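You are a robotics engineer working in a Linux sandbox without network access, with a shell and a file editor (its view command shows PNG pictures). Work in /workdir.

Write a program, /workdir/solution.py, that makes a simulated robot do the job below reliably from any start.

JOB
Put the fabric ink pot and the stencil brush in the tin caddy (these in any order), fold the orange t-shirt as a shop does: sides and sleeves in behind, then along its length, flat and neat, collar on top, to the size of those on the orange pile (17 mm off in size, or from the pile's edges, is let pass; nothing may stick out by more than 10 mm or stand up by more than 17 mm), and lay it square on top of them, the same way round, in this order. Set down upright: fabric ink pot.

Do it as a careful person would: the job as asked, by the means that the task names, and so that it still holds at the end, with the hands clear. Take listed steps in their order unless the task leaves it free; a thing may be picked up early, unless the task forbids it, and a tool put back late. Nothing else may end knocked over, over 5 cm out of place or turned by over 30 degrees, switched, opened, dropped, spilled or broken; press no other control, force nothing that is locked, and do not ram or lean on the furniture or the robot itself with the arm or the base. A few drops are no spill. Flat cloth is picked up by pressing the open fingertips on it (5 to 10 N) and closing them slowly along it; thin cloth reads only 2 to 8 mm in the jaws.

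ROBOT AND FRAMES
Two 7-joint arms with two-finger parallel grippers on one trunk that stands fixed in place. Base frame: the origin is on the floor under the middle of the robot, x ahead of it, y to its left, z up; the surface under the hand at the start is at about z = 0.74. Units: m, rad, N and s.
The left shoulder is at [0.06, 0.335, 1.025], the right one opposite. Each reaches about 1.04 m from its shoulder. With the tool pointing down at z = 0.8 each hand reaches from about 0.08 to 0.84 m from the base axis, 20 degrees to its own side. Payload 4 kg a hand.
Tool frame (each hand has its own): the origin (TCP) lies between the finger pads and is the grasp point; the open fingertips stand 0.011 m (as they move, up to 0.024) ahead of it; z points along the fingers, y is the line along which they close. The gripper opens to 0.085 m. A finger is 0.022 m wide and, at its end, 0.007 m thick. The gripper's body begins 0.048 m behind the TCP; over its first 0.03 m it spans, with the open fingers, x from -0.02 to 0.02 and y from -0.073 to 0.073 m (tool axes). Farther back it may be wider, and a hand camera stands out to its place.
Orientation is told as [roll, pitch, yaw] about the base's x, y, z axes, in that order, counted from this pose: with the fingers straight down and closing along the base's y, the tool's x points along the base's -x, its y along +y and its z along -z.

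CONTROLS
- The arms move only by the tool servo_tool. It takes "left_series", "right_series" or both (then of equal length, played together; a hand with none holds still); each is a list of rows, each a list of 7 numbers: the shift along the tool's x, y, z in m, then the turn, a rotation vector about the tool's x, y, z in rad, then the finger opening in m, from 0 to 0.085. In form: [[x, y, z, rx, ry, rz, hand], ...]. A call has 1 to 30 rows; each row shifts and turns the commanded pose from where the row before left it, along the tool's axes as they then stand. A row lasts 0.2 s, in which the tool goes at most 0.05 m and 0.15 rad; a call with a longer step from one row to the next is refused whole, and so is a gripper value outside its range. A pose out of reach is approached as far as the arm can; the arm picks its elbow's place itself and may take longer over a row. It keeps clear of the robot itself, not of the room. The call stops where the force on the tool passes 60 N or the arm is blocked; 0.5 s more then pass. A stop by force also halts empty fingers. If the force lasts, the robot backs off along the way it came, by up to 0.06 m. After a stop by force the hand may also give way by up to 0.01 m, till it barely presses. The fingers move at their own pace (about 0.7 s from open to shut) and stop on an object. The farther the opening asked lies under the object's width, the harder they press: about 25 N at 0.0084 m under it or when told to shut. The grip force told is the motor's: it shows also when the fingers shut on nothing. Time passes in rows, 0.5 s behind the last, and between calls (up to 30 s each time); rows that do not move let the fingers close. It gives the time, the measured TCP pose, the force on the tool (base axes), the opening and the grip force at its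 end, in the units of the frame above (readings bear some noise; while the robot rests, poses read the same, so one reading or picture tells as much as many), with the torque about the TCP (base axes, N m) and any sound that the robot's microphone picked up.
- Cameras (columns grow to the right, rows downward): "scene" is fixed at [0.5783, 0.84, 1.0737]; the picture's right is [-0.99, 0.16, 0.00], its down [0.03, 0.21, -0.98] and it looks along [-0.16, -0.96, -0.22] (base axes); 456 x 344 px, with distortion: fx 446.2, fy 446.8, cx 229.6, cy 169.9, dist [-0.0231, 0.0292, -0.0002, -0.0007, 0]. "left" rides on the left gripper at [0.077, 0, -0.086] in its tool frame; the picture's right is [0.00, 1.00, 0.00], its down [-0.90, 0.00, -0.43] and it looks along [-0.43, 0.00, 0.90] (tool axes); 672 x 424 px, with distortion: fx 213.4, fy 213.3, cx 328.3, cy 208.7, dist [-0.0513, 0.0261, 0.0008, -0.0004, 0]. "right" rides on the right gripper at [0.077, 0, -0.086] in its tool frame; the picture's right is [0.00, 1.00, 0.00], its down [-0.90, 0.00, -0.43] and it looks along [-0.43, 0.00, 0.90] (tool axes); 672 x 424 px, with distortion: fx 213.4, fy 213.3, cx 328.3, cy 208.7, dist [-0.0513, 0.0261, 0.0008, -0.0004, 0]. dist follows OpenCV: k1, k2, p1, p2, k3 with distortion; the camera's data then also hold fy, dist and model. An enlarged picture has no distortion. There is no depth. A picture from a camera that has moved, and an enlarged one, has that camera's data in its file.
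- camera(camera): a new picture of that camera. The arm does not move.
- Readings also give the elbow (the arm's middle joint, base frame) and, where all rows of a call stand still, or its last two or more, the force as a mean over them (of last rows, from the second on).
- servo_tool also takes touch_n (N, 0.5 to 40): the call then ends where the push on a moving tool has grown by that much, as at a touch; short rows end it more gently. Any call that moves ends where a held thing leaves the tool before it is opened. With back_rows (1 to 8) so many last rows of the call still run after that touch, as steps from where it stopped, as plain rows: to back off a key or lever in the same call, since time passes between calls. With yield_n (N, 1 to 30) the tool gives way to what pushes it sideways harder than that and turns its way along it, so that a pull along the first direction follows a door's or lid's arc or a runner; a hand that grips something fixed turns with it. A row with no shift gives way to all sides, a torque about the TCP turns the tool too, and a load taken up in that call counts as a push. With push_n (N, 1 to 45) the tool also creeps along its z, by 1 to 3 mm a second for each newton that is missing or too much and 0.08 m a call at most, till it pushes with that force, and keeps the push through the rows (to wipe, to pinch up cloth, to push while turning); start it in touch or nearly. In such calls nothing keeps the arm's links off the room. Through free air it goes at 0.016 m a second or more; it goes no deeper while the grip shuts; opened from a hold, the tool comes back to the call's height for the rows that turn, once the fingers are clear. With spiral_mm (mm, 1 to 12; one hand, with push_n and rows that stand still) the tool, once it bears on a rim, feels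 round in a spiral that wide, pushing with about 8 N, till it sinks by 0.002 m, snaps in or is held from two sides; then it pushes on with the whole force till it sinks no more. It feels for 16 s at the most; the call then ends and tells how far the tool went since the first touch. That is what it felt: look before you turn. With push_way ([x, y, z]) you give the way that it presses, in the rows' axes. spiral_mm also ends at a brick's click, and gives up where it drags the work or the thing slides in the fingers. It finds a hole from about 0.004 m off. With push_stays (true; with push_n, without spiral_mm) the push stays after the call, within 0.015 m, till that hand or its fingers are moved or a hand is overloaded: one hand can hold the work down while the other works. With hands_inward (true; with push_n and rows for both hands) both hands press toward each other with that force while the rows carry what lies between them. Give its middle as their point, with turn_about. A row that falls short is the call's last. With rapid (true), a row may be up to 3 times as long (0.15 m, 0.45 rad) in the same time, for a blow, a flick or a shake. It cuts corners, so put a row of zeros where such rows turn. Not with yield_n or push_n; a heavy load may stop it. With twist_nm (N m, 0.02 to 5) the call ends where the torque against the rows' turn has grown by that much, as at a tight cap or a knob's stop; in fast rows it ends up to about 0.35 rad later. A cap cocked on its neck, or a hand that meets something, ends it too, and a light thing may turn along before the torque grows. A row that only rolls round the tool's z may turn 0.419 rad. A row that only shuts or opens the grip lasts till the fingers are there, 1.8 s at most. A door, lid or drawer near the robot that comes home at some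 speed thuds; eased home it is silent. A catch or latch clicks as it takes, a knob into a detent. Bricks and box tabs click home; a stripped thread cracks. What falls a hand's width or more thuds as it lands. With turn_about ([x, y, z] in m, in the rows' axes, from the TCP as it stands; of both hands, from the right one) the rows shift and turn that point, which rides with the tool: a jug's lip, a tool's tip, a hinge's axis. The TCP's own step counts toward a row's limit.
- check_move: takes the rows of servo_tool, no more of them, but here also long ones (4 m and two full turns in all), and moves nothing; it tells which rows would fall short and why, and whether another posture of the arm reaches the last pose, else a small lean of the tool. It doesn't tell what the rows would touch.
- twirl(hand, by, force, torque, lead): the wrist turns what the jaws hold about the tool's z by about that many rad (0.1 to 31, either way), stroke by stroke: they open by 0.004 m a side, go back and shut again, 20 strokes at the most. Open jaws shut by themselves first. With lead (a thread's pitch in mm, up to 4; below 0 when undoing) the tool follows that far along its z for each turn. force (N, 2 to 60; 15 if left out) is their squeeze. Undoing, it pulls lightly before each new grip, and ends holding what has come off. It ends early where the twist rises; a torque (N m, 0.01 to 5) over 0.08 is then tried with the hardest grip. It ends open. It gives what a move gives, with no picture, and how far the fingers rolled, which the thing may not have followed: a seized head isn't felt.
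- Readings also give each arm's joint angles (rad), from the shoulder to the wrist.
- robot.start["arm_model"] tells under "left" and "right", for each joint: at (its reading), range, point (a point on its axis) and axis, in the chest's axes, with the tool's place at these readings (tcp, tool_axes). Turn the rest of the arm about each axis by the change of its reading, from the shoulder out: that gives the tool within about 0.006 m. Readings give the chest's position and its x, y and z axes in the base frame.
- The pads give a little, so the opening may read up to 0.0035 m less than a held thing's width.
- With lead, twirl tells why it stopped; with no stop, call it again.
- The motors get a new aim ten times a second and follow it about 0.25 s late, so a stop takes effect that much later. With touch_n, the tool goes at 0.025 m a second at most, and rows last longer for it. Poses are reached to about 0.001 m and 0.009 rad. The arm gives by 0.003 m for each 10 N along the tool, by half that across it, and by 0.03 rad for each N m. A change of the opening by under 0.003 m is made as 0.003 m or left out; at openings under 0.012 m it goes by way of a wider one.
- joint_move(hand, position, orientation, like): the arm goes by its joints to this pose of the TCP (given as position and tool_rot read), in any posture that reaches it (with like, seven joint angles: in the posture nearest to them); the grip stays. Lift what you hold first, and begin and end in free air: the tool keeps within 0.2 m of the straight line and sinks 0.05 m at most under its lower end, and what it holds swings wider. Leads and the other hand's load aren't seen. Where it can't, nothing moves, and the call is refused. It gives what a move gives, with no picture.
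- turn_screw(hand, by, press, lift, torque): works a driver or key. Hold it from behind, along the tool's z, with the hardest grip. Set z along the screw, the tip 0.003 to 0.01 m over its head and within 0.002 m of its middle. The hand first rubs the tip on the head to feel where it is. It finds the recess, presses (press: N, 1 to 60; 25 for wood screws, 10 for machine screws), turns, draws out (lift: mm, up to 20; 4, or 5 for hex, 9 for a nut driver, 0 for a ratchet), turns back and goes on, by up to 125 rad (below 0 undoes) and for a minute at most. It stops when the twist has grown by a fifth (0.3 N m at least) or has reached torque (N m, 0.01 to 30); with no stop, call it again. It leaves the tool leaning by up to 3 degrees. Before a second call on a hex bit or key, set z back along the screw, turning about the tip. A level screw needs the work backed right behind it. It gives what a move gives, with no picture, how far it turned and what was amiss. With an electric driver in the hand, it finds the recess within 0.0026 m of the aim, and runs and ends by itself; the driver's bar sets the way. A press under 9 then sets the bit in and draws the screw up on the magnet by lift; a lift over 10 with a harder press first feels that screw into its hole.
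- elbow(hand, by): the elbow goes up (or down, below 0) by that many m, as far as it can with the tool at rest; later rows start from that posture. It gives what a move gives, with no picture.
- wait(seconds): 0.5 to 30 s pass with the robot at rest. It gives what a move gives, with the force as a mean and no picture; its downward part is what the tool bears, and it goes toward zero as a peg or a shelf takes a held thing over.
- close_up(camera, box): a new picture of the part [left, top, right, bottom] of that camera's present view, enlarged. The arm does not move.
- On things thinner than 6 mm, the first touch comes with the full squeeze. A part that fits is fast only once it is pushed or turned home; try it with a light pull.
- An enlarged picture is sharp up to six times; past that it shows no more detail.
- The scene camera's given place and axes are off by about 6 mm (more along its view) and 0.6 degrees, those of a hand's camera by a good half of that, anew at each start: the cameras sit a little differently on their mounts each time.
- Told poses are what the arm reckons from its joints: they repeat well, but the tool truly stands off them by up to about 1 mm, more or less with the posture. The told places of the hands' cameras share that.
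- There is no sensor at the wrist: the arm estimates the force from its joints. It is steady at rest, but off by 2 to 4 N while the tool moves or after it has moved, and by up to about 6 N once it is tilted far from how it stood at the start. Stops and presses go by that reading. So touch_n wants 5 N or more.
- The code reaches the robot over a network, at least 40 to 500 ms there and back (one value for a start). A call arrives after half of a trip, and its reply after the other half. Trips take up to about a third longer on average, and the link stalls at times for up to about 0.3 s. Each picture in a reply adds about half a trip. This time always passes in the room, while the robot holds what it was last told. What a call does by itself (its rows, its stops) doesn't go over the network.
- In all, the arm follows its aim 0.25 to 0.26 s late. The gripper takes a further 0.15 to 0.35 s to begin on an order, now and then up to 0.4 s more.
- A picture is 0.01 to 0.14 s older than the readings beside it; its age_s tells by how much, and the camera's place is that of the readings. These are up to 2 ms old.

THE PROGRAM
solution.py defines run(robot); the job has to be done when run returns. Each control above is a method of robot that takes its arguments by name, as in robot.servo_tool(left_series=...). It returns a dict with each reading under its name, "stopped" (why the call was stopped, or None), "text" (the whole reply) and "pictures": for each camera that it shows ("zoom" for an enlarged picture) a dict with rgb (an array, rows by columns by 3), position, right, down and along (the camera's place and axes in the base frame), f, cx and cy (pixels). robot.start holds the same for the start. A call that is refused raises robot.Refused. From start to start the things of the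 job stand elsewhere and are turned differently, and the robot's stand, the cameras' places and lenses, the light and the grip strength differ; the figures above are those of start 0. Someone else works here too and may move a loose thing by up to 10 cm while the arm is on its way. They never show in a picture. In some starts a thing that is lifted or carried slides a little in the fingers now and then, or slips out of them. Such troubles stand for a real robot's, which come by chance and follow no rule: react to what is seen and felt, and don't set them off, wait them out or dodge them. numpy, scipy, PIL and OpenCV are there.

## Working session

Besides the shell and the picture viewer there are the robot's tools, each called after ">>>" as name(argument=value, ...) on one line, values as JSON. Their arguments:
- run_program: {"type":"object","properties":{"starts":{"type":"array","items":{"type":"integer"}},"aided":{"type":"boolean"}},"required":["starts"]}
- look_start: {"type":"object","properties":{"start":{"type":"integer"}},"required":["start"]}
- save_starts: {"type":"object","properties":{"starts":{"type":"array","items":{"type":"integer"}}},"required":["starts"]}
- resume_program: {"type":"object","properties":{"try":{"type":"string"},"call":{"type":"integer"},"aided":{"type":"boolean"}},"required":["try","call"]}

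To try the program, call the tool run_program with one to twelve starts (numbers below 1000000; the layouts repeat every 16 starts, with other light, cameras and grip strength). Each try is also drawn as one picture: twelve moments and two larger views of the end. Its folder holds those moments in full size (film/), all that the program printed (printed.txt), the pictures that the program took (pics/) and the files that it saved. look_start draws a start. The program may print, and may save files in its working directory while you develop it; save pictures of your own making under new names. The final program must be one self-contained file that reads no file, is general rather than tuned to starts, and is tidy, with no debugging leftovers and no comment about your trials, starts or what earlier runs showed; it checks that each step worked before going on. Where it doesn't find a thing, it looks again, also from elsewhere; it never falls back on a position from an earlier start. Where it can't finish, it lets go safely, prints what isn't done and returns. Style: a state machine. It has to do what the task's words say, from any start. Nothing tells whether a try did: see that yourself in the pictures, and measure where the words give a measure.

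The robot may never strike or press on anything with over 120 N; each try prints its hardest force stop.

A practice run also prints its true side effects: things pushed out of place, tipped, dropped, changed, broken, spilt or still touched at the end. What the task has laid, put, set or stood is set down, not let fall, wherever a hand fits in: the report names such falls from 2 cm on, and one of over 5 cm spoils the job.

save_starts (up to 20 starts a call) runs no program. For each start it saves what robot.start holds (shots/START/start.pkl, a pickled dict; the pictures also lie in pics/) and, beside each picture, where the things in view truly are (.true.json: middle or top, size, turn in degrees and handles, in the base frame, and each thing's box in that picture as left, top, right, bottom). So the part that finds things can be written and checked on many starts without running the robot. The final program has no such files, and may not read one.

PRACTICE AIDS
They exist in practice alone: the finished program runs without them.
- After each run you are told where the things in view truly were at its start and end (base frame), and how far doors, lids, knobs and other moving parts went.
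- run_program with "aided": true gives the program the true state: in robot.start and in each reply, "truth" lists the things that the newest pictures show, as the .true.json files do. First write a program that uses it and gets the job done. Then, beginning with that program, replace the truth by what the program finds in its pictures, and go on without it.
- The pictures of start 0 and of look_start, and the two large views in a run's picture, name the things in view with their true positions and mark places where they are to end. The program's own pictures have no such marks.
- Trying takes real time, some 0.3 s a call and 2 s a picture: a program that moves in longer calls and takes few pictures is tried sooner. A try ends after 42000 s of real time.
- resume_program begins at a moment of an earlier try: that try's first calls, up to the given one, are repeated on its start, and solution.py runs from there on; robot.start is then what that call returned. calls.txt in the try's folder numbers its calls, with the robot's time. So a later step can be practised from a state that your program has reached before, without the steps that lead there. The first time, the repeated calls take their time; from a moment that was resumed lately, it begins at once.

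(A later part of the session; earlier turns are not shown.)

View /workdir/tmp/m.png

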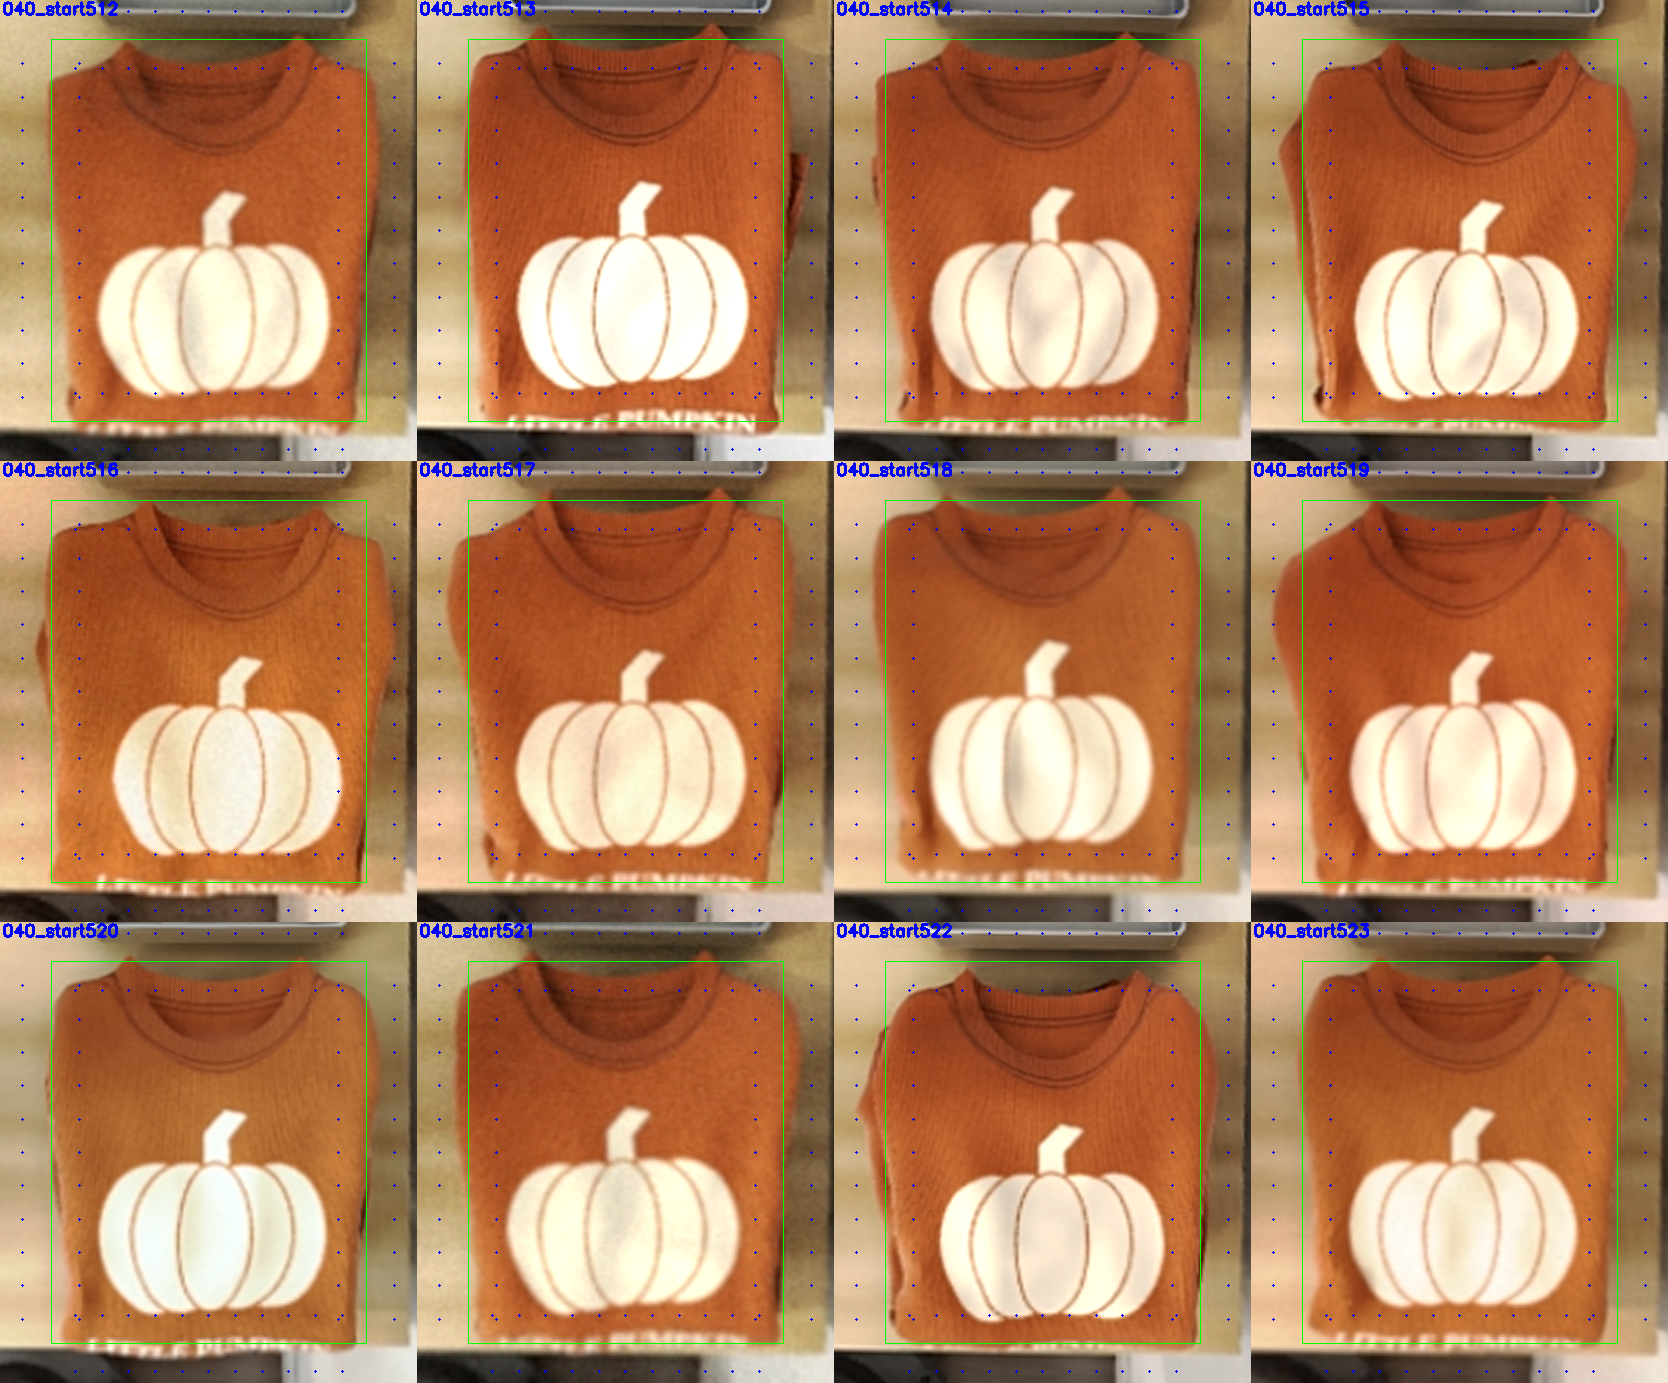

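```bash
cd /workdir && diff -r tmp/src_037 src; echo ------; cat dev/strips2.py
```

```text
diff -r tmp/src_037/p3_find.py src/p3_find.py
81,91d80
< def overhang(view, pile, side):
<     """How far cloth stands out over the far half of the pile on one side (1 left, -1 right)."""
<     outward = np.arange(-0.03, 0.045, 0.001)
<     points = pile.frame.grid(pile.length * np.arange(0.2, 0.45, 0.01), side * (pile.width / 2 + outward), pile.top + 0.012)
<     redness = view.sample(view.redness, points)
<     level = (np.median(redness[:, :15]) + np.percentile(redness[:, -8:], 75)) / 2
<     edges = outward[np.argmax((redness < level) & (outward > -0.005), axis=1)]
<     fringe = 0.005           # the pile's lower shirts show this much beyond the top one
<     return max(0.0, np.percentile(edges, 85) - fringe)
< 
< 
diff -r tmp/src_037/p5_job.py src/p5_job.py
15a16
> PILE_EDGE_DROP = 0.01            # and its rounded edges lie this much lower than it bears
32,34c33
< HANG_REACH = 0.2                 # from the fold's place on the pile to where the open end comes down
< LEAST_TURN, MOST_TURN = 1.6, 4.5  # by which a shirt that lies askew is turned and laid anew
< LAYINGS = 3
---
> BRISK = {"step": 0.045, "turn": 0.148}        # rows nearly as long as the robot takes them
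85c84
<         self.tries = self.more_lean = self.layings = 0
---
>         self.tries = self.more_lean = 0
142a142,144
>     def measure_pile(self, point, top):
>         self.pile = measure_stack(self.cloth_from_above(point, top - PILE_EDGE_DROP, height=0.38), 0.0, top)
> 
168,170c170
<         level = height_of_cloth(arms.look("right"), aside, patches[1])
<         outline = self.cloth_from_above(pile_at, level - 0.004, height=0.38)
<         self.pile = measure_stack(outline, 0.0, level + PILE_NAP)
---
>         self.measure_pile(pile_at, height_of_cloth(arms.look("right"), aside, patches[1]) + PILE_NAP)
361,364c361,367
<         rising = [hold(u, v + share * aside, z, turn, tilt, np.add(leans, self.more_lean)) for u, v, share, z, turn, tilt, leans in (
<             (0.205, 0.036, 0.05, 0.14, 12, 0, (25, 10)), (0.195, 0.022, 0.15, 0.2, 28, -6, (22, 10)),
<             (0.185, 0.008, 0.3, 0.26, 45, -12, (20, 10)), (0.185, 0.005, 0.5, 0.31, 60, -21, (18, 8)),
<             (0.185, 0.003, 0.75, 0.36, 75, -30, (15, 5)))]
---
>         way_up = ((0.205, 0.036, 0.05, 0.14, 12, 0, (25, 10)), (0.195, 0.022, 0.15, 0.2, 28, -6, (22, 10)),
>                   (0.185, 0.008, 0.3, 0.26, 45, -12, (20, 10)), (0.185, 0.005, 0.5, 0.31, 60, -21, (18, 8)),
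>                   (0.185, 0.003, 0.75, 0.36, 75, -30, (15, 5)))
>         way_down = ((0.4, 0.335, -42), (0.26, 0.16, -36), (0.19, 0.1, -30), (0.11, 0.08, -23), (0.05, 0.05, -16),
>                     (0.02, 0.017, -10))
>         rising = [hold(u, v + share * aside, z, turn, tilt, np.add(leans, self.more_lean))
>                   for u, v, share, z, turn, tilt, leans in way_up]
367,368c370
<         self.arms.move(*(hold(u, aside, z, tilt=tilt) for u, z, tilt in (
<             (0.4, 0.335, -42), (0.26, 0.16, -36), (0.19, 0.1, -30), (0.11, 0.08, -23), (0.05, 0.05, -16), (0.02, 0.017, -10))), step=0.028)
---
>         self.arms.move(*(hold(u, aside, z, tilt=tilt) for u, z, tilt in way_down), step=0.028)
403a406,411
>         return self.check_pile
> 
>     def check_pile(self):
>         """Looks at the pile again before the shirt goes onto it, as it may have been moved."""
>         self.arms.swing("right", camera_over(self.pile.frame.point(), 0.38))
>         self.measure_pile(self.pile.frame.point(), self.pile.top)
443,454d450
<     def laying_way(self):
<         """From where the open end just clears the pile's far end to where the shirt lies flat."""
<         return [self.over_pile(0.155, 0.163, 24, 0.8 * SQUEEZE), self.over_pile(0.025, 0.043, 17, 0.1 * SQUEEZE),
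<                 self.over_pile(0.0, 0.02, 15)]
< 
<     def lay(self, *lifting):
<         hanging = self.over_pile(HANG_REACH, 0.218, 26, SQUEEZE, step=0.045, turn=0.148)
<         self.arms.move(*lifting, hanging, *self.laying_way(), step=0.028)
<         self.check_held()
<         self.layings += 1
<         return self.square_up
< 
456,470c452,463
<         """Lifts the shirt just clear, turns its collar end away from the robot and lays it down."""
<         return self.lay(*(middle_hold(self.pile.frame.moved(*place), self.pile.top + height, tilt, squeeze, step=0.045, turn=0.148)
<                           for *place, height, tilt, squeeze in ((0.045, 0.002, 62, 0.21, -10, 0.6 * SQUEEZE),
<                                                                 (0.085, 0.008, 30, 0.222, 10, SQUEEZE))))
< 
<     def square_up(self):
<         """Still holding the fold, looks whether the collar's end lies to one side; if so, lays it anew."""
<         skew = overhang(self.arms.look("left"), self.pile, 1) - overhang(self.arms.look("right"), self.pile, -1)
<         yaw = self.target.yaw - np.degrees(0.8 * skew / HANG_REACH)
<         yaw = np.clip(yaw, self.pile.frame.yaw - MOST_TURN, self.pile.frame.yaw + MOST_TURN)
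<         if abs(yaw - self.target.yaw) < LEAST_TURN or self.layings == LAYINGS:
<             return self.release
<         lifting = self.laying_way()[1::-1]
<         self.target = replace(self.target, yaw=yaw)
<         return self.lay(*lifting, self.over_pile(HANG_REACH, 0.225, 26, SQUEEZE))
---
>         """Lifts the shirt just clear, turns its collar end away from the robot and lays it down.
> 
>         All is done in one go, as the sides creep open while the shirt hangs.
>         """
>         turning = [middle_hold(self.pile.frame.moved(*place), self.pile.top + height, tilt, squeeze, **BRISK)
>                    for *place, height, tilt, squeeze in ((0.045, 0.002, 62, 0.21, -10, 0.6 * SQUEEZE),
>                                                          (0.085, 0.008, 30, 0.222, 10, SQUEEZE))]
>         self.arms.move(*turning, self.over_pile(0.2, 0.218, 26, SQUEEZE, **BRISK),
>                        self.over_pile(0.155, 0.163, 24, 0.8 * SQUEEZE), self.over_pile(0.025, 0.043, 17, 0.1 * SQUEEZE),
>                        self.over_pile(0.0, 0.02, 15), step=0.028)
>         self.check_held()
>         return self.release
------
# strips2.py RUN:START ... (unaided runs): after fold 1, strip, and the square_up views
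import sys,glob,re,cv2,numpy as np; sys.path.insert(0,'/workdir/dev')
from util import *
def find(d):
    F=[f for f in sorted(glob.glob(d+'/pics/*_right.png'))]; P=[json.load(open(f[:-4]+'.json'))['position'] for f in F]
    a=[f for f,p in zip(F,P) if abs(p[2]-1.21)<0.004]; b=[f for f,p in zip(F,P) if abs(p[2]-1.08)<0.004 and a and f>a[-1]]
    return (a[-1] if a else None),(b[-1] if b else None)
if __name__=='__main__':
  T=[]
  for a in sys.argv[1:]:
    r,s=a.split(':'); d=f'runs/{r}_start{s}'; oy=-0.05*(int(s)%16 in(5,10)); ox=0.05*(int(s)%16==13); col=[]
    for f,x1 in zip(find(d),(0.79,0.66)):
        if f: col.append(ortho(loadpic(f),0.748,0.40+ox,x1+ox,-0.165+oy,0.3449+oy,0.00125))
    if not col: continue
    im=np.vstack([c[:,:408] for c in col]).copy(); cv2.putText(im,a,(2,14),0,0.5,(0,0,255),1); T.append(im[:520])
  T=[np.pad(t,((0,520-t.shape[0]),(0,0),(0,0))) for t in T]; T+=[np.zeros_like(T[0])]*(-len(T)%4)
  save('tmp/m.png',np.vstack([np.hstack(T[i:i+4]) for i in range(0,len(T),4)]))
```

```bash
cd /workdir && diff -r tmp/src_032/p5_job.py tmp/src_037/p5_job.py; ls runs | awk -F_ '{print $1}' | uniq -c | tail -20; cat runs/040_start519/calls.txt | tail -45 | cut -c1-150
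```

```text
      1 017
      1 018
      8 019
     12 020
     12 021
     12 022
     12 023
     12 024
     12 025
     12 026
     12 027
     12 028
     12 029
     12 030
     12 031
     12 032
     12 037
      1 038
     12 039
     12 040
52 132.8 s servo_tool
53 136.2 s servo_tool
54 138.2 s servo_tool
55 140.6 s servo_tool
56 142.6 s servo_tool
57 143.1 s camera
58 147.4 s joint_move
59 149.0 s servo_tool
60 149.4 s camera
61 153.0 s joint_move
62 160.3 s joint_move
63 165.1 s joint_move
64 167.4 s servo_tool
65 176.8 s servo_tool
66 183.8 s servo_tool
67 184.9 s servo_tool
68 190.5 s servo_tool
69 195.0 s servo_tool
70 198.9 s servo_tool
71 199.4 s camera
72 204.8 s servo_tool
73 207.0 s servo_tool
74 215.6 s servo_tool
75 222.0 s servo_tool
76 226.4 s servo_tool
77 229.7 s joint_move
78 231.7 s servo_tool
79 232.2 s camera
80 236.3 s servo_tool
81 236.8 s camera
82 241.1 s servo_tool
83 248.9 s joint_move
84 250.6 s joint_move
85 254.6 s servo_tool
86 256.9 s servo_tool
87 267.4 s servo_tool
88 273.8 s servo_tool
89 280.3 s servo_tool
90 283.9 s servo_tool
91 285.4 s servo_tool
92 287.2 s servo_tool
93 290.6 s servo_tool
94 294.5 s servo_tool
95 295.0 s camera
96 297.2 s wait
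```

```bash
cd /workdir && cat dev/memo.py; echo ------; cat dev/lay1.py; echo -----; cat dev/hook.py; echo ----; cat dev/x17.py; ls dev
```

```text
# memo.py RUN... : shoulder half widths vs the neck in the strip and at the end (works for unaided + dev runs)
import sys,glob,re; sys.path.insert(0,'/workdir/dev')
from judge import *
from strips2 import find
def shoulders(o,frame):
    u,v=frame.local(o).T; top=u.max()
    vc=np.mean([v[(u>top-.1)&(u<top-.04)].max(),v[(u>top-.1)&(u<top-.04)].min()])
    tips=[np.array([u[m][u[m].argmax()],v[m][u[m]>u[m].max()-.002].mean()]) for m in((v>vc+.02)&(v<vc+.075),(v<vc-.02)&(v>vc-.075))]
    n=(tips[0]+tips[1])/2
    def e(a,b): m=(u<n[0]-a)&(u>n[0]-b); return (v[m].max()-n[1])*1e3,(n[1]-v[m].min())*1e3
    return n,e,tips
rows=[]
for r in sys.argv[1:]:
  for d in sorted(glob.glob(f'runs/{r}_start*'),key=lambda s:int(s.split('start')[1])):
    try:
        m=mounts(d); a,b=find(d); v=V(b,m); o=v.cloth_outlines(0.75)[0][0]; st=measure_strip(o,90)
        n,e,t=shoulders(o,st.frame); sL,sR=e(.02,.06); mL,mR=e(.23,.27); hL,hR=e(.38,.42)
        s=int(d.split('start')[1]); P=Frame(*pile(s)); F=[f for f in hands(d) if 'right' in f.split('/')[-1]]
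        v=V(F[-1],m); o=v.cloth_at(P.point(),0.797); n2,e2,t2=shoulders(o,P); fL,fR=e2(.02,.06)
        lays=sum('left' in f.split('/')[-1] and f>b for f in hands(d))
        print(f'{d[5:]:14} strip sh {sL:4.0f} {sR:4.0f} mid {mL:4.0f} {mR:4.0f} hem {hL:4.0f} {hR:4.0f} len {st.length*1e3:.0f} | final {fL:4.0f} {fR:4.0f} W {fL+fR:4.0f} neck v {n2[1]*1e3:+3.0f} tipd {(t2[0][0]-t2[1][0])*1e3:+3.0f} lays {lays} | dL {fL-sL:+3.0f} dR {fR-sR:+3.0f}')
        rows.append([sL,sR,mL,mR,hL,hR,fL,fR,lays])
    except Exception as x: print(d,'ERR',repr(x)[:80])
A=np.array(rows); np.set_printoptions(precision=2,suppress=True,linewidth=150); print('sL sR mL mR hL hR fL fR lays');print(A.mean(0),A.std(0)); print(np.corrcoef(np.c_[A,A[:,6]+A[:,7]].T)[[6,7,9]])
------
# lay1.py RUN... : edges at each lay (square_up pictures), mm beyond the true pile box
import sys,glob,re; sys.path.insert(0,'/workdir/dev')
from judge import *
from strips2 import find
def edge(view,P,side,z=0.797):
    out=np.arange(-0.03,0.045,0.001); pts=P.grid(0.229*np.arange(0.2,0.45,0.01),side*(0.0945+out),z)
    r=view.sample(view.redness,pts); level=(np.median(r[:,:15])+np.percentile(r[:,-8:],75))/2
    return np.percentile(out[np.argmax((r<level)&(out>-0.012),axis=1)],85)*1e3
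for r in sys.argv[1:]:
  for d in sorted(glob.glob(f'runs/{r}_start*'),key=lambda s:int(s.split('start')[1])):
    try:
        m=mounts(d); a,b=find(d); P=Frame(*pile(int(d.split('start')[1]))); F=[f for f in hands(d) if f>b]; s=''
        for i,f in enumerate(F):
            if 'left' in f.split('/')[-1]:
                L,R=edge(V(f,m),P,1),edge(V(F[i+1],m),P,-1); s+=f' | L {L:+3.0f} R {R:+3.0f} W {189+L+R:3.0f}'
        v=V(F[-1],m); L,R=edge(v,P,1),edge(v,P,-1)
        print(f'{d[5:]:14} end L {L:+3.0f} R {R:+3.0f} W {189+L+R:3.0f}',s)
    except Exception as x: print(d,'ERR',repr(x)[:60])
-----


# ======================= dev hook
import time as _t, pickle as _pk
_T0=_t.time(); _N=[0]; STOP_AT=None; SHOTS=True
def LOG(*a): open('log.txt','a').write(' '.join(map(str,a))+'\n')
np.set_printoptions(precision=4,suppress=True,linewidth=200)
_call=Arms.call
def _logged(s,control,**k):
    _N[0]+=1
    try: r=_call(s,control,**k)
    except Trouble as e: LOG('   REFUSED',e); raise
    d=s.readings; hs=[h for h in HANDS if h+'_series' in k or k.get('hand')==h]
    LOG(f"  [{_N[0]}] t={d['clock']:.1f} {control} {k.get('camera','')}",{a:k[a] for a in('touch_n','push_n') if a in k} or '',(r.get('stopped') or '')[:100])
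    for h in hs: LOG('      ',h[0],np.round(d[h+'_position'],4),'F',d[h+'_wrist_force'],'w',d[h+'_grip_width'],'el',np.round(d[h+'_elbow'],2),'q',np.round(d[h+'_joint angles'],1))
    for l in r['text'].split('\n'):
        if 'reach' in l or 'sound' in l or 'short' in l: LOG('       !!',l[:200])
    return r
Arms.call=_logged
def TRUE(job,name,top=False):
    L=[t for t in job.arms.readings.get('truth') or [] if t['name']==name]
    return L[0] if L else None
def ZOOM(job,lo,hi,cam='scene'):
    p=job.arms.robot.start['pictures'][cam]; d=np.array([[x,y,z] for x in(lo[0],hi[0]) for y in(lo[1],hi[1]) for z in(lo[2],hi[2])])-p['position']; z=d@p['along']
    u=p['f']*(d@p['right'])/z+p['cx']; v=p['f']*(d@p['down'])/z+p['cy']; H,W=p['rgb'].shape[:2]
    job.arms.call('close_up',camera=cam,box=[int(max(0,u.min()-10)),int(max(0,v.min()-10)),int(min(W,u.max()+10)),int(min(H,v.max()+10))])
def _fmt(x):
    if isinstance(x,Frame): return f'({x.x:.4f},{x.y:.4f},{x.yaw:.1f})'
    if isinstance(x,Panel): return f'{_fmt(x.frame)} {x.length:.4f}x{x.width:.4f} top {x.top:.3f}'
    if isinstance(x,Thing): return f'{x.kind.name} {_fmt(x.frame)} up={x.upright}'
    return str(x)
def _spy(name):
    f=globals()[name]
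    def g(*a,**k):
        r=f(*a,**k); LOG('    =',name,_fmt(r)); return r
    globals()[name]=g
for _n in ('measure_shirt','measure_strip','measure_stack','find_caddy','find_thing','sag_of','height_of_cloth','fit_mounts'): _spy(_n)
def SHIRT(job,tag):
    t=TRUE(job,'orange t-shirt')
    if t: LOG('    TRUTH',tag,{k:t[k] for k in('corners','top_z','own_corners','neck') if k in t})
def _wrap(name):
    f=getattr(Job,name)
    def g(s):
        LOG(f'STATE {name} call={_N[0]} real={_t.time()-_T0:.0f}')
        if name==STOP_AT: return None
        _ST[0]=name
        if name=='take':
            t=TRUE(s,s.thing.kind.name); LOG('    TAKE',_fmt(s.thing),s.grip,t and (t['centre'],t['yaw']))
        if SHOTS and name in("inspect",) and "scene" in s.arms.robot.start["pictures"]:
            c=s.pile.frame.point(z=0.74)
            ZOOM(s,c+([0,-0.1,0.02] if name=='lay_on_pile' else [-0.15,-0.13,0]),c+([0.25,0.1,0.3] if name=='lay_on_pile' else [0.15,0.13,0.11]))
        r=f(s)
        if name in('pinch_first_side','pinch_second_side','pinch_middle'): LOG('    PINCH',name,s.arms.width('left'),s.arms.width('right'))
        return r
    g.__name__=name; setattr(Job,name,g)
for _n in STATES if 'STATES' in globals() else ('survey locate approach take carry_across carry_to_caddy set_down check_caddy next_thing pinch_first_side fold_first_side pinch_second_side fold_second_side check_pile pinch_middle draw_onto_pile turn_onto_pile release inspect').split(): _wrap(_n)
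import os as _os
def TICKET(name):
    for i in range(99):
        try: _os.mkdir(f'/workdir/tmp/tickets/{name}_{i}'); return i
        except FileExistsError: pass
import re as _re
def START(): return int(_re.search(r'start(\d+)',_os.getcwd()).group(1))
def RESUME(robot,run,holding=True):
    s=open(f'/workdir/runs/{run}_start{START()}/log.txt').read(); job=Job(robot)
    a=_re.findall(r'array\(\[(.*?)\]\)',s[s.index('= fit_mounts'):],_re.S)[:2]
    job.arms.mounts=dict(zip(HANDS,[np.array([float(v) for v in x.split(',')]) for x in a]))
    def panel(n):
        v=[float(x) for x in _re.findall(n+r' \((\S+),(\S+),(\S+)\) (\S+)x(\S+) top (\S+)',s)[0]]; return Panel(Frame(*v[:3]),*v[3:])
    job.pile=panel('measure_stack'); job.shirt=panel('measure_shirt'); job.target=job.pile.frame; job.to_fetch=[]
    if holding: job.arms.asked={h:0.0 for h in HANDS}
    return job
_ST=['']
_cfa=Job.cloth_from_above
def _cfa2(s,*a,**k):
    try: return _cfa(s,*a,**k)
    finally:
        if _ST[0] in('pinch_second_side','pinch_middle','inspect'): SHIRT(s,_ST[0])
Job.cloth_from_above=_cfa2
def STATE(name):
    def d(f): f.__name__=name; setattr(Job,name,f); _wrap(name)
    return d
----

_tp=Job.turn_onto_pile
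def _t2(s):
    if V=='fast':
        BRISK.update(step=0.09,turn=0.27); mv=s.arms.move
        s.arms.move=lambda *a,**k: mv(*a,**{**k,'step':0.04},rapid=True)
        try: return _tp(s)
        finally: del s.arms.move
    return _tp(s)
_t2.__name__='turn_onto_pile'; Job.turn_onto_pile=_t2
def run(robot):
    global V
    V=['base','fast'][START()%2]; LOG('VAR',V)
    Job(robot).run()
bw.py
cases.py
chk.py
col.py
col2.py
e1.py
e10.py
e11.py
e12.py
e2.py
e3.py
e4.py
e5.py
e6.py
e7.py
e8.py
e9.py
ed.py
ev.py
flaps.py
fold2.py
held.py
hook.py
judge.py
kin.py
laid.py
lay1.py
lays.py
lib0.py
mem.py
memo.py
mont.py
offline.py
ov.py
pin.py
pv.py
sim.py
state.py
stress.py
strips.py
strips2.py
tab.py
tips.py
trk.py
trk2.py
tsag.py
util.py
wid.py
x1.py
x10.py
x11.py
x12.py
x13.py
x14.py
x15.py
x16.py
x17.py
x2.py
x3.py
x4.py
x5.py
x6.py
x7.py
x8.py
x9.py
```

```bash
cd /workdir && python3 dev/memo.py 040 2>&1 | tail -20; python3 dev/memo.py 037 2>&1 | tail -20;  python3 dev/memo.py 032 2>&1 | tail -20
```

```text
  c /= stddev[:, None]
numpy/lib/_function_base_impl.py:3066: RuntimeWarning: invalid value encountered in divide
  c /= stddev[None, :]
040_start512   strip sh   80   89 mid   82   91 hem   91  101 len 441 | final   98   99 W  197 neck v  -2 tipd  -4 lays 0 | dL +18 dR +10
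040_start513   strip sh   84   87 mid   87   92 hem   97  100 len 439 | final   95   97 W  192 neck v  -1 tipd  -2 lays 0 | dL +11 dR +10
040_start514   strip sh   83   85 mid   88   88 hem  100   97 len 435 | final   97   96 W  194 neck v  +1 tipd  -4 lays 0 | dL +14 dR +11
040_start515   strip sh   80   85 mid   84   94 hem   97  107 len 434 | final  118   94 W  213 neck v -12 tipd  +6 lays 0 | dL +38 dR  +9
040_start516   strip sh   95   87 mid   99   92 hem  104   96 len 435 | final  111   96 W  208 neck v -14 tipd  +5 lays 0 | dL +17 dR  +9
040_start517   strip sh   83   82 mid   91   88 hem   96   94 len 432 | final  109   96 W  205 neck v  -4 tipd  -2 lays 0 | dL +26 dR +14
040_start518   strip sh   83   86 mid   88   93 hem  101   97 len 437 | final   94  102 W  196 neck v  +6 tipd  -6 lays 0 | dL +11 dR +16
040_start519   strip sh   83   82 mid   93   90 hem  101  100 len 437 | final  111   98 W  209 neck v  -2 tipd  -3 lays 0 | dL +28 dR +16
040_start520   strip sh   76   85 mid   84   96 hem   94  104 len 440 | final   99   99 W  197 neck v  -4 tipd  -0 lays 0 | dL +23 dR +14
040_start521   strip sh   85   86 mid   88   96 hem   97  101 len 441 | final   97  109 W  206 neck v  +4 tipd  -1 lays 0 | dL +11 dR +23
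040_start522   strip sh   86   82 mid   93   94 hem  104  101 len 436 | final  108   99 W  206 neck v  -6 tipd  +1 lays 0 | dL +21 dR +16
040_start523   strip sh   79   87 mid   86   96 hem   98  102 len 436 | final   98   97 W  195 neck v  -3 tipd  -3 lays 0 | dL +19 dR +10
sL sR mL mR hL hR fL fR lays
[ 83.17  85.4   88.54  92.49  98.45 100.01 102.94  98.44   0.  ] [4.45 2.28 4.64 2.8  3.62 3.4  7.76 3.67 0.  ]
[[ 0.25 -0.5   0.43 -0.16  0.31  0.12  1.   -0.51   nan  0.88]
 [ 0.06  0.17 -0.1   0.45 -0.04  0.02 -0.51  1.     nan -0.05]
 [ 0.33 -0.49  0.45  0.05  0.34  0.15  0.88 -0.05   nan  1.  ]]
037_start300   strip sh   92   77 mid   99   83 hem  109   89 len 431 | final  111   93 W  203 neck v  -9 tipd  -5 lays 2 | dL +19 dR +16
037_start301   strip sh   88   78 mid   94   80 hem   97   88 len 434 | final  103   86 W  189 neck v  -6 tipd  -5 lays 1 | dL +16 dR  +7
037_start302   strip sh   81   87 mid   84   90 hem   95  101 len 436 | final   91   99 W  190 neck v  +1 tipd  -5 lays 1 | dL +10 dR +13
037_start303   strip sh   83   87 mid   89   96 hem   97   99 len 434 | final  110   95 W  206 neck v  -4 tipd  -2 lays 2 | dL +27 dR  +8
037_start304   strip sh   82   87 mid   85   91 hem   97   98 len 435 | final   96   97 W  194 neck v  +1 tipd  -6 lays 1 | dL +14 dR +10
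037_start305   strip sh   83   84 mid   87   90 hem   97   96 len 436 | final   98   98 W  196 neck v  -3 tipd  -3 lays 1 | dL +15 dR +14
037_start306   strip sh   88   96 mid   87   97 hem   89  100 len 437 | final  109  113 W  222 neck v  +2 tipd  -6 lays 2 | dL +21 dR +17
037_start307   strip sh   80   86 mid   86   93 hem   96  100 len 437 | final   95   96 W  191 neck v  -2 tipd  -1 lays 1 | dL +15 dR +10
037_start308   strip sh   76   83 mid   85   89 hem   95  101 len 433 | final   97  107 W  204 neck v  +7 tipd  -8 lays 2 | dL +21 dR +24
037_start309   strip sh   79   86 mid   83   88 hem   87   94 len 436 | final   96   96 W  192 neck v  -5 tipd  -1 lays 1 | dL +17 dR +10
037_start310   strip sh   82   86 mid   88   93 hem  100   96 len 435 | final  104   96 W  200 neck v  -4 tipd  -3 lays 1 | dL +22 dR +10
037_start311   strip sh   84   86 mid   85   87 hem   89   93 len 436 | final  100   94 W  195 neck v  -2 tipd  -4 lays 1 | dL +16 dR  +8
sL sR mL mR hL hR fL fR lays
[ 83.25  85.32  87.67  89.91  95.73  96.27 100.91  97.59   1.33] [4.05 4.69 4.38 4.67 5.49 4.17 6.2  6.55 0.47]
[[ 0.72 -0.05  0.69  0.05  0.37 -0.35  1.   -0.03  0.68  0.68]
 [-0.28  0.73 -0.43  0.65 -0.39  0.75 -0.03  1.    0.47  0.72]
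 [ 0.29  0.5   0.16  0.52 -0.03  0.31  0.68  0.72  0.82  1.  ]]
032_start100   strip sh   83   91 mid   84   89 hem   87   97 len 438 | final   96  106 W  202 neck v  +0 tipd  -6 lays 2 | dL +13 dR +15
runs/032_start101 ERR AttributeError("'NoneType' object has no attribute 'split'")
032_start102   strip sh   81   87 mid   87   97 hem   94  103 len 435 | final   99  101 W  200 neck v  +2 tipd  -2 lays 1 | dL +18 dR +14
032_start103   strip sh   80   81 mid   89   91 hem   98   98 len 434 | final   93   96 W  189 neck v  +1 tipd  -1 lays 1 | dL +13 dR +14
032_start104   strip sh   81   86 mid   86   96 hem   96  103 len 433 | final   96  118 W  214 neck v +12 tipd  -8 lays 2 | dL +16 dR +32
runs/032_start105 ERR IndexError('too many indices for array: array is 0-dimensional, but 1 were index
032_start106   strip sh   83   77 mid   92   85 hem   96   95 len 430 | final   99   94 W  194 neck v  -7 tipd  -6 lays 1 | dL +16 dR +17
032_start107   strip sh   83   86 mid   88   92 hem  100   98 len 434 | final  101   96 W  197 neck v  -5 tipd  -4 lays 1 | dL +18 dR +10
032_start108   strip sh   81   85 mid   89   90 hem   99   98 len 432 | final  103   98 W  201 neck v  -2 tipd  -2 lays 2 | dL +22 dR +13
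032_start109   strip sh   86   89 mid   88   91 hem   96   99 len 432 | final  105   97 W  202 neck v  -3 tipd  -1 lays 1 | dL +18 dR  +9
032_start110   strip sh   85   72 mid   99   83 hem  108   91 len 431 | final  109   90 W  199 neck v -12 tipd  +0 lays 2 | dL +24 dR +18
032_start111   strip sh   76   88 mid   85   96 hem   94  102 len 442 | final   91   98 W  190 neck v  -5 tipd  -3 lays 1 | dL +15 dR +11
sL sR mL mR hL hR fL fR lays
[81.83 84.29 88.66 90.99 96.92 98.26 99.3  99.62  1.4 ] [2.71 5.35 4.01 4.31 5.04 3.46 5.08 7.21 0.49]
[[ 0.81 -0.43  0.73 -0.58  0.65 -0.54  1.   -0.42  0.29  0.3 ]
 [-0.25  0.56 -0.63  0.57 -0.55  0.64 -0.42  1.    0.39  0.74]
 [ 0.34  0.26 -0.12  0.17 -0.1   0.27  0.3   0.74  0.63  1.  ]]
```

```bash
cd /workdir
cat dev/flaps.py; python3 dev/flaps.py 039 2>&1 | cut -c1-220; python3 dev/memo.py 039 2>&1 | grep start; python3 dev/memo.py 031 2>&1 | grep start
```

```text
# flaps.py RUN... : own corners (v from the strip's middle line) in the strip and at the end
import sys,glob,re,ast,numpy as np; sys.path.insert(0,'/workdir/dev')
from judge import Frame,pile
for r in sys.argv[1:]:
  for d in sorted(glob.glob(f'runs/{r}_start*'),key=lambda s:int(s.split('start')[1])):
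    s=open(d+'/log.txt').read(); P=Frame(*pile(int(d.split('start')[1])))
    m=re.findall(r'measure_strip \((\S+),(\S+),(\S+)\)',s)
    if not m: continue
    F=Frame(*map(float,m[-1])); T=lambda tag:(lambda x:ast.literal_eval(x[-1]) if x else None)(re.findall('TRUTH '+tag+r' (\{.*\})',s))
    t=T('pinch_middle'); c=F.local(np.array(t['own_corners']))*1e3; var=re.findall(r'VAR (\S+)',s)
    out=f"{d[5:]:13} {var[0] if var else '':2} strip hem {c[0,1]:+3.0f} {c[1,1]:+3.0f} sleeves {c[2,1]:+3.0f} {c[3,1]:+3.0f} top {t['top_z']:.3f} | pinch "+' '.join('%.1f'%(float(x)*1e3) for x in re.findall(r'PINCH pinch_middle (\S+) (\S+)',s)[-1])
    t=T('inspect')
    if t:
        c=P.local(np.array(t['own_corners']))*1e3; q=P.local(np.array(t['corners']))*1e3
        out+=f" | end hem {c[0,1]:+3.0f} {c[1,1]:+3.0f} sl {c[2,1]:+3.0f} {c[3,1]:+3.0f} top {t['top_z']:.3f}"
    print(out)
039_start400  base strip hem +40 -31 sleeves +58 -74 top 0.765 | pinch 7.6 7.1 | end hem +34 -54 sl +47 -48 top 0.815
039_start401  fast strip hem +50 -41 sleeves +53 -67 top 0.768 | pinch 7.2 7.2 | end hem +80 -56 sl +43 -17 top 0.821
039_start402  base strip hem +42 -25 sleeves +55 -64 top 0.765 | pinch 8.8 7.3 | end hem +40 -44 sl +54 -31 top 0.812
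039_start403  fast strip hem +32 -37 sleeves +55 -80 top 0.765 | pinch 5.5 6.1 | end hem +83 -32 sl +42 -34 top 0.818
039_start404  base strip hem +47 -37 sleeves +58 -75 top 0.768 | pinch 8.8 8.8 | end hem +55 -49 sl +57 +14 top 0.824
039_start405  fast strip hem +26 -38 sleeves +55 -72 top 0.763 | pinch 8.0 8.8 | end hem +47 -51 sl +52 -46 top 0.817
039_start406  base strip hem +47 -38 sleeves +55 -75 top 0.765 | pinch 6.5 6.5 | end hem +80 -42 sl +55 -15 top 0.823
039_start407  fast strip hem +28 -33 sleeves +58 -69 top 0.766 | pinch 8.8 6.4 | end hem +62 -42 sl +59 -23 top 0.816
039_start408  base strip hem +34 -31 sleeves +60 -74 top 0.765 | pinch 7.5 8.8 | end hem +76 -41 sl +59 -43 top 0.824
039_start409  fast strip hem +49 -34 sleeves +53 -67 top 0.764 | pinch 7.5 7.2 | end hem +25 -47 sl +47 -24 top 0.815
039_start410  base strip hem +45 -29 sleeves +49 -74 top 0.764 | pinch 7.8 8.1 | end hem +72 -45 sl +46 -28 top 0.822
039_start411  fast strip hem +42 -46 sleeves +67 -78 top 0.763 | pinch 7.0 7.4 | end hem +53 -55 sl +42 -43 top 0.820
039_start400   strip sh   81   82 mid   83   91 hem   91   96 len 433 | final   94   98 W  193 neck v  -3 tipd  -4 lays 0 | dL +14 dR +16
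039_start401   strip sh   79   85 mid   84   93 hem   95  102 len 434 | final  106  100 W  207 neck v  +3 tipd  -5 lays 0 | dL +27 dR +15
039_start402   strip sh   87   80 mid   93   85 hem   99   90 len 430 | final   98   99 W  198 neck v  +2 tipd -10 lays 0 | dL +11 dR +19
039_start403   strip sh   80   76 mid   86   84 hem   93   95 len 437 | final   99  102 W  201 neck v  +3 tipd  -9 lays 0 | dL +19 dR +26
039_start404   strip sh   81   79 mid   80   84 hem   91   94 len 437 | final  109   96 W  206 neck v  +3 tipd -11 lays 0 | dL +28 dR +17
039_start405   strip sh   80   80 mid   85   85 hem   91   91 len 438 | final  101   88 W  189 neck v  -8 tipd  -1 lays 0 | dL +22 dR  +8
039_start406   strip sh   80   75 mid   84   83 hem   97   94 len 433 | final  102  100 W  202 neck v  +9 tipd -10 lays 0 | dL +22 dR +25
039_start407   strip sh   81   71 mid   89   77 hem   94   88 len 433 | final  111   87 W  198 neck v  -8 tipd  -2 lays 0 | dL +30 dR +15
039_start408   strip sh   83   74 mid   85   79 hem   91   90 len 437 | final   93   87 W  180 neck v  +0 tipd  -7 lays 0 | dL +10 dR +13
039_start409   strip sh   79   88 mid   87   94 hem   96  100 len 436 | final  101   96 W  197 neck v  -4 tipd  +1 lays 0 | dL +22 dR  +8
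039_start410   strip sh   72   87 mid   81   95 hem   88  101 len 435 | final   92  102 W  194 neck v  +6 tipd  -3 lays 0 | dL +20 dR +15
039_start411   strip sh   75   82 mid   82   94 hem   90   99 len 434 | final   98  102 W  200 neck v  +0 tipd  -3 lays 0 | dL +22 dR +19
031_start0     strip sh   80   82 mid   88   89 hem   96   98 len 438 | final   92   97 W  190 neck v  +4 tipd  -6 lays 1 | dL +12 dR +15
031_start1     strip sh   81   84 mid   88   91 hem   93   99 len 435 | final   95  105 W  200 neck v  +2 tipd  +0 lays 2 | dL +15 dR +21
031_start2     strip sh   86   90 mid   92   95 hem   95  102 len 439 | final   93   99 W  192 neck v  +3 tipd  -8 lays 1 | dL  +7 dR +10
031_start3     strip sh   83   87 mid   88   94 hem   98   98 len 434 | final   91  106 W  196 neck v  +1 tipd  -3 lays 2 | dL  +8 dR +18
031_start4     strip sh   86   81 mid   90   89 hem  102   95 len 436 | final  102   95 W  198 neck v  -3 tipd  -5 lays 1 | dL +17 dR +14
031_start5     strip sh   84   86 mid   88   92 hem  100   98 len 436 | final  101   97 W  198 neck v  -7 tipd  +1 lays 1 | dL +17 dR +11
031_start6     strip sh   80   81 mid   91   91 hem  102  107 len 430 | final   93   98 W  191 neck v  -2 tipd  -3 lays 1 | dL +13 dR +18
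031_start7     strip sh   81   85 mid   85   90 hem   94  100 len 432 | final  110  102 W  211 neck v  -5 tipd  -1 lays 2 | dL +29 dR +17
031_start9     strip sh   86   89 mid   90   94 hem   97  101 len 434 | final   97   97 W  195 neck v  -9 tipd  -3 lays 1 | dL +12 dR  +8
031_start10    strip sh   82   90 mid   88   97 hem   99  100 len 438 | final   91   98 W  188 neck v  -3 tipd  -4 lays 1 | dL  +8 dR  +7
031_start11    strip sh   88   85 mid   91   93 hem   99   99 len 436 | final   97  103 W  200 neck v  +0 tipd  -7 lays 1 | dL  +9 dR +18
031_start13    strip sh   85   88 mid   88   90 hem   90   93 len 434 | final   95   99 W  195 neck v  -3 tipd  -7 lays 1 | dL +10 dR +12
```

```bash
cd /workdir && python3 dev/strips2.py 040:512 040:513 040:514 040:518 040:515 040:517 040:519 040:522
```

```text
(no output)
```

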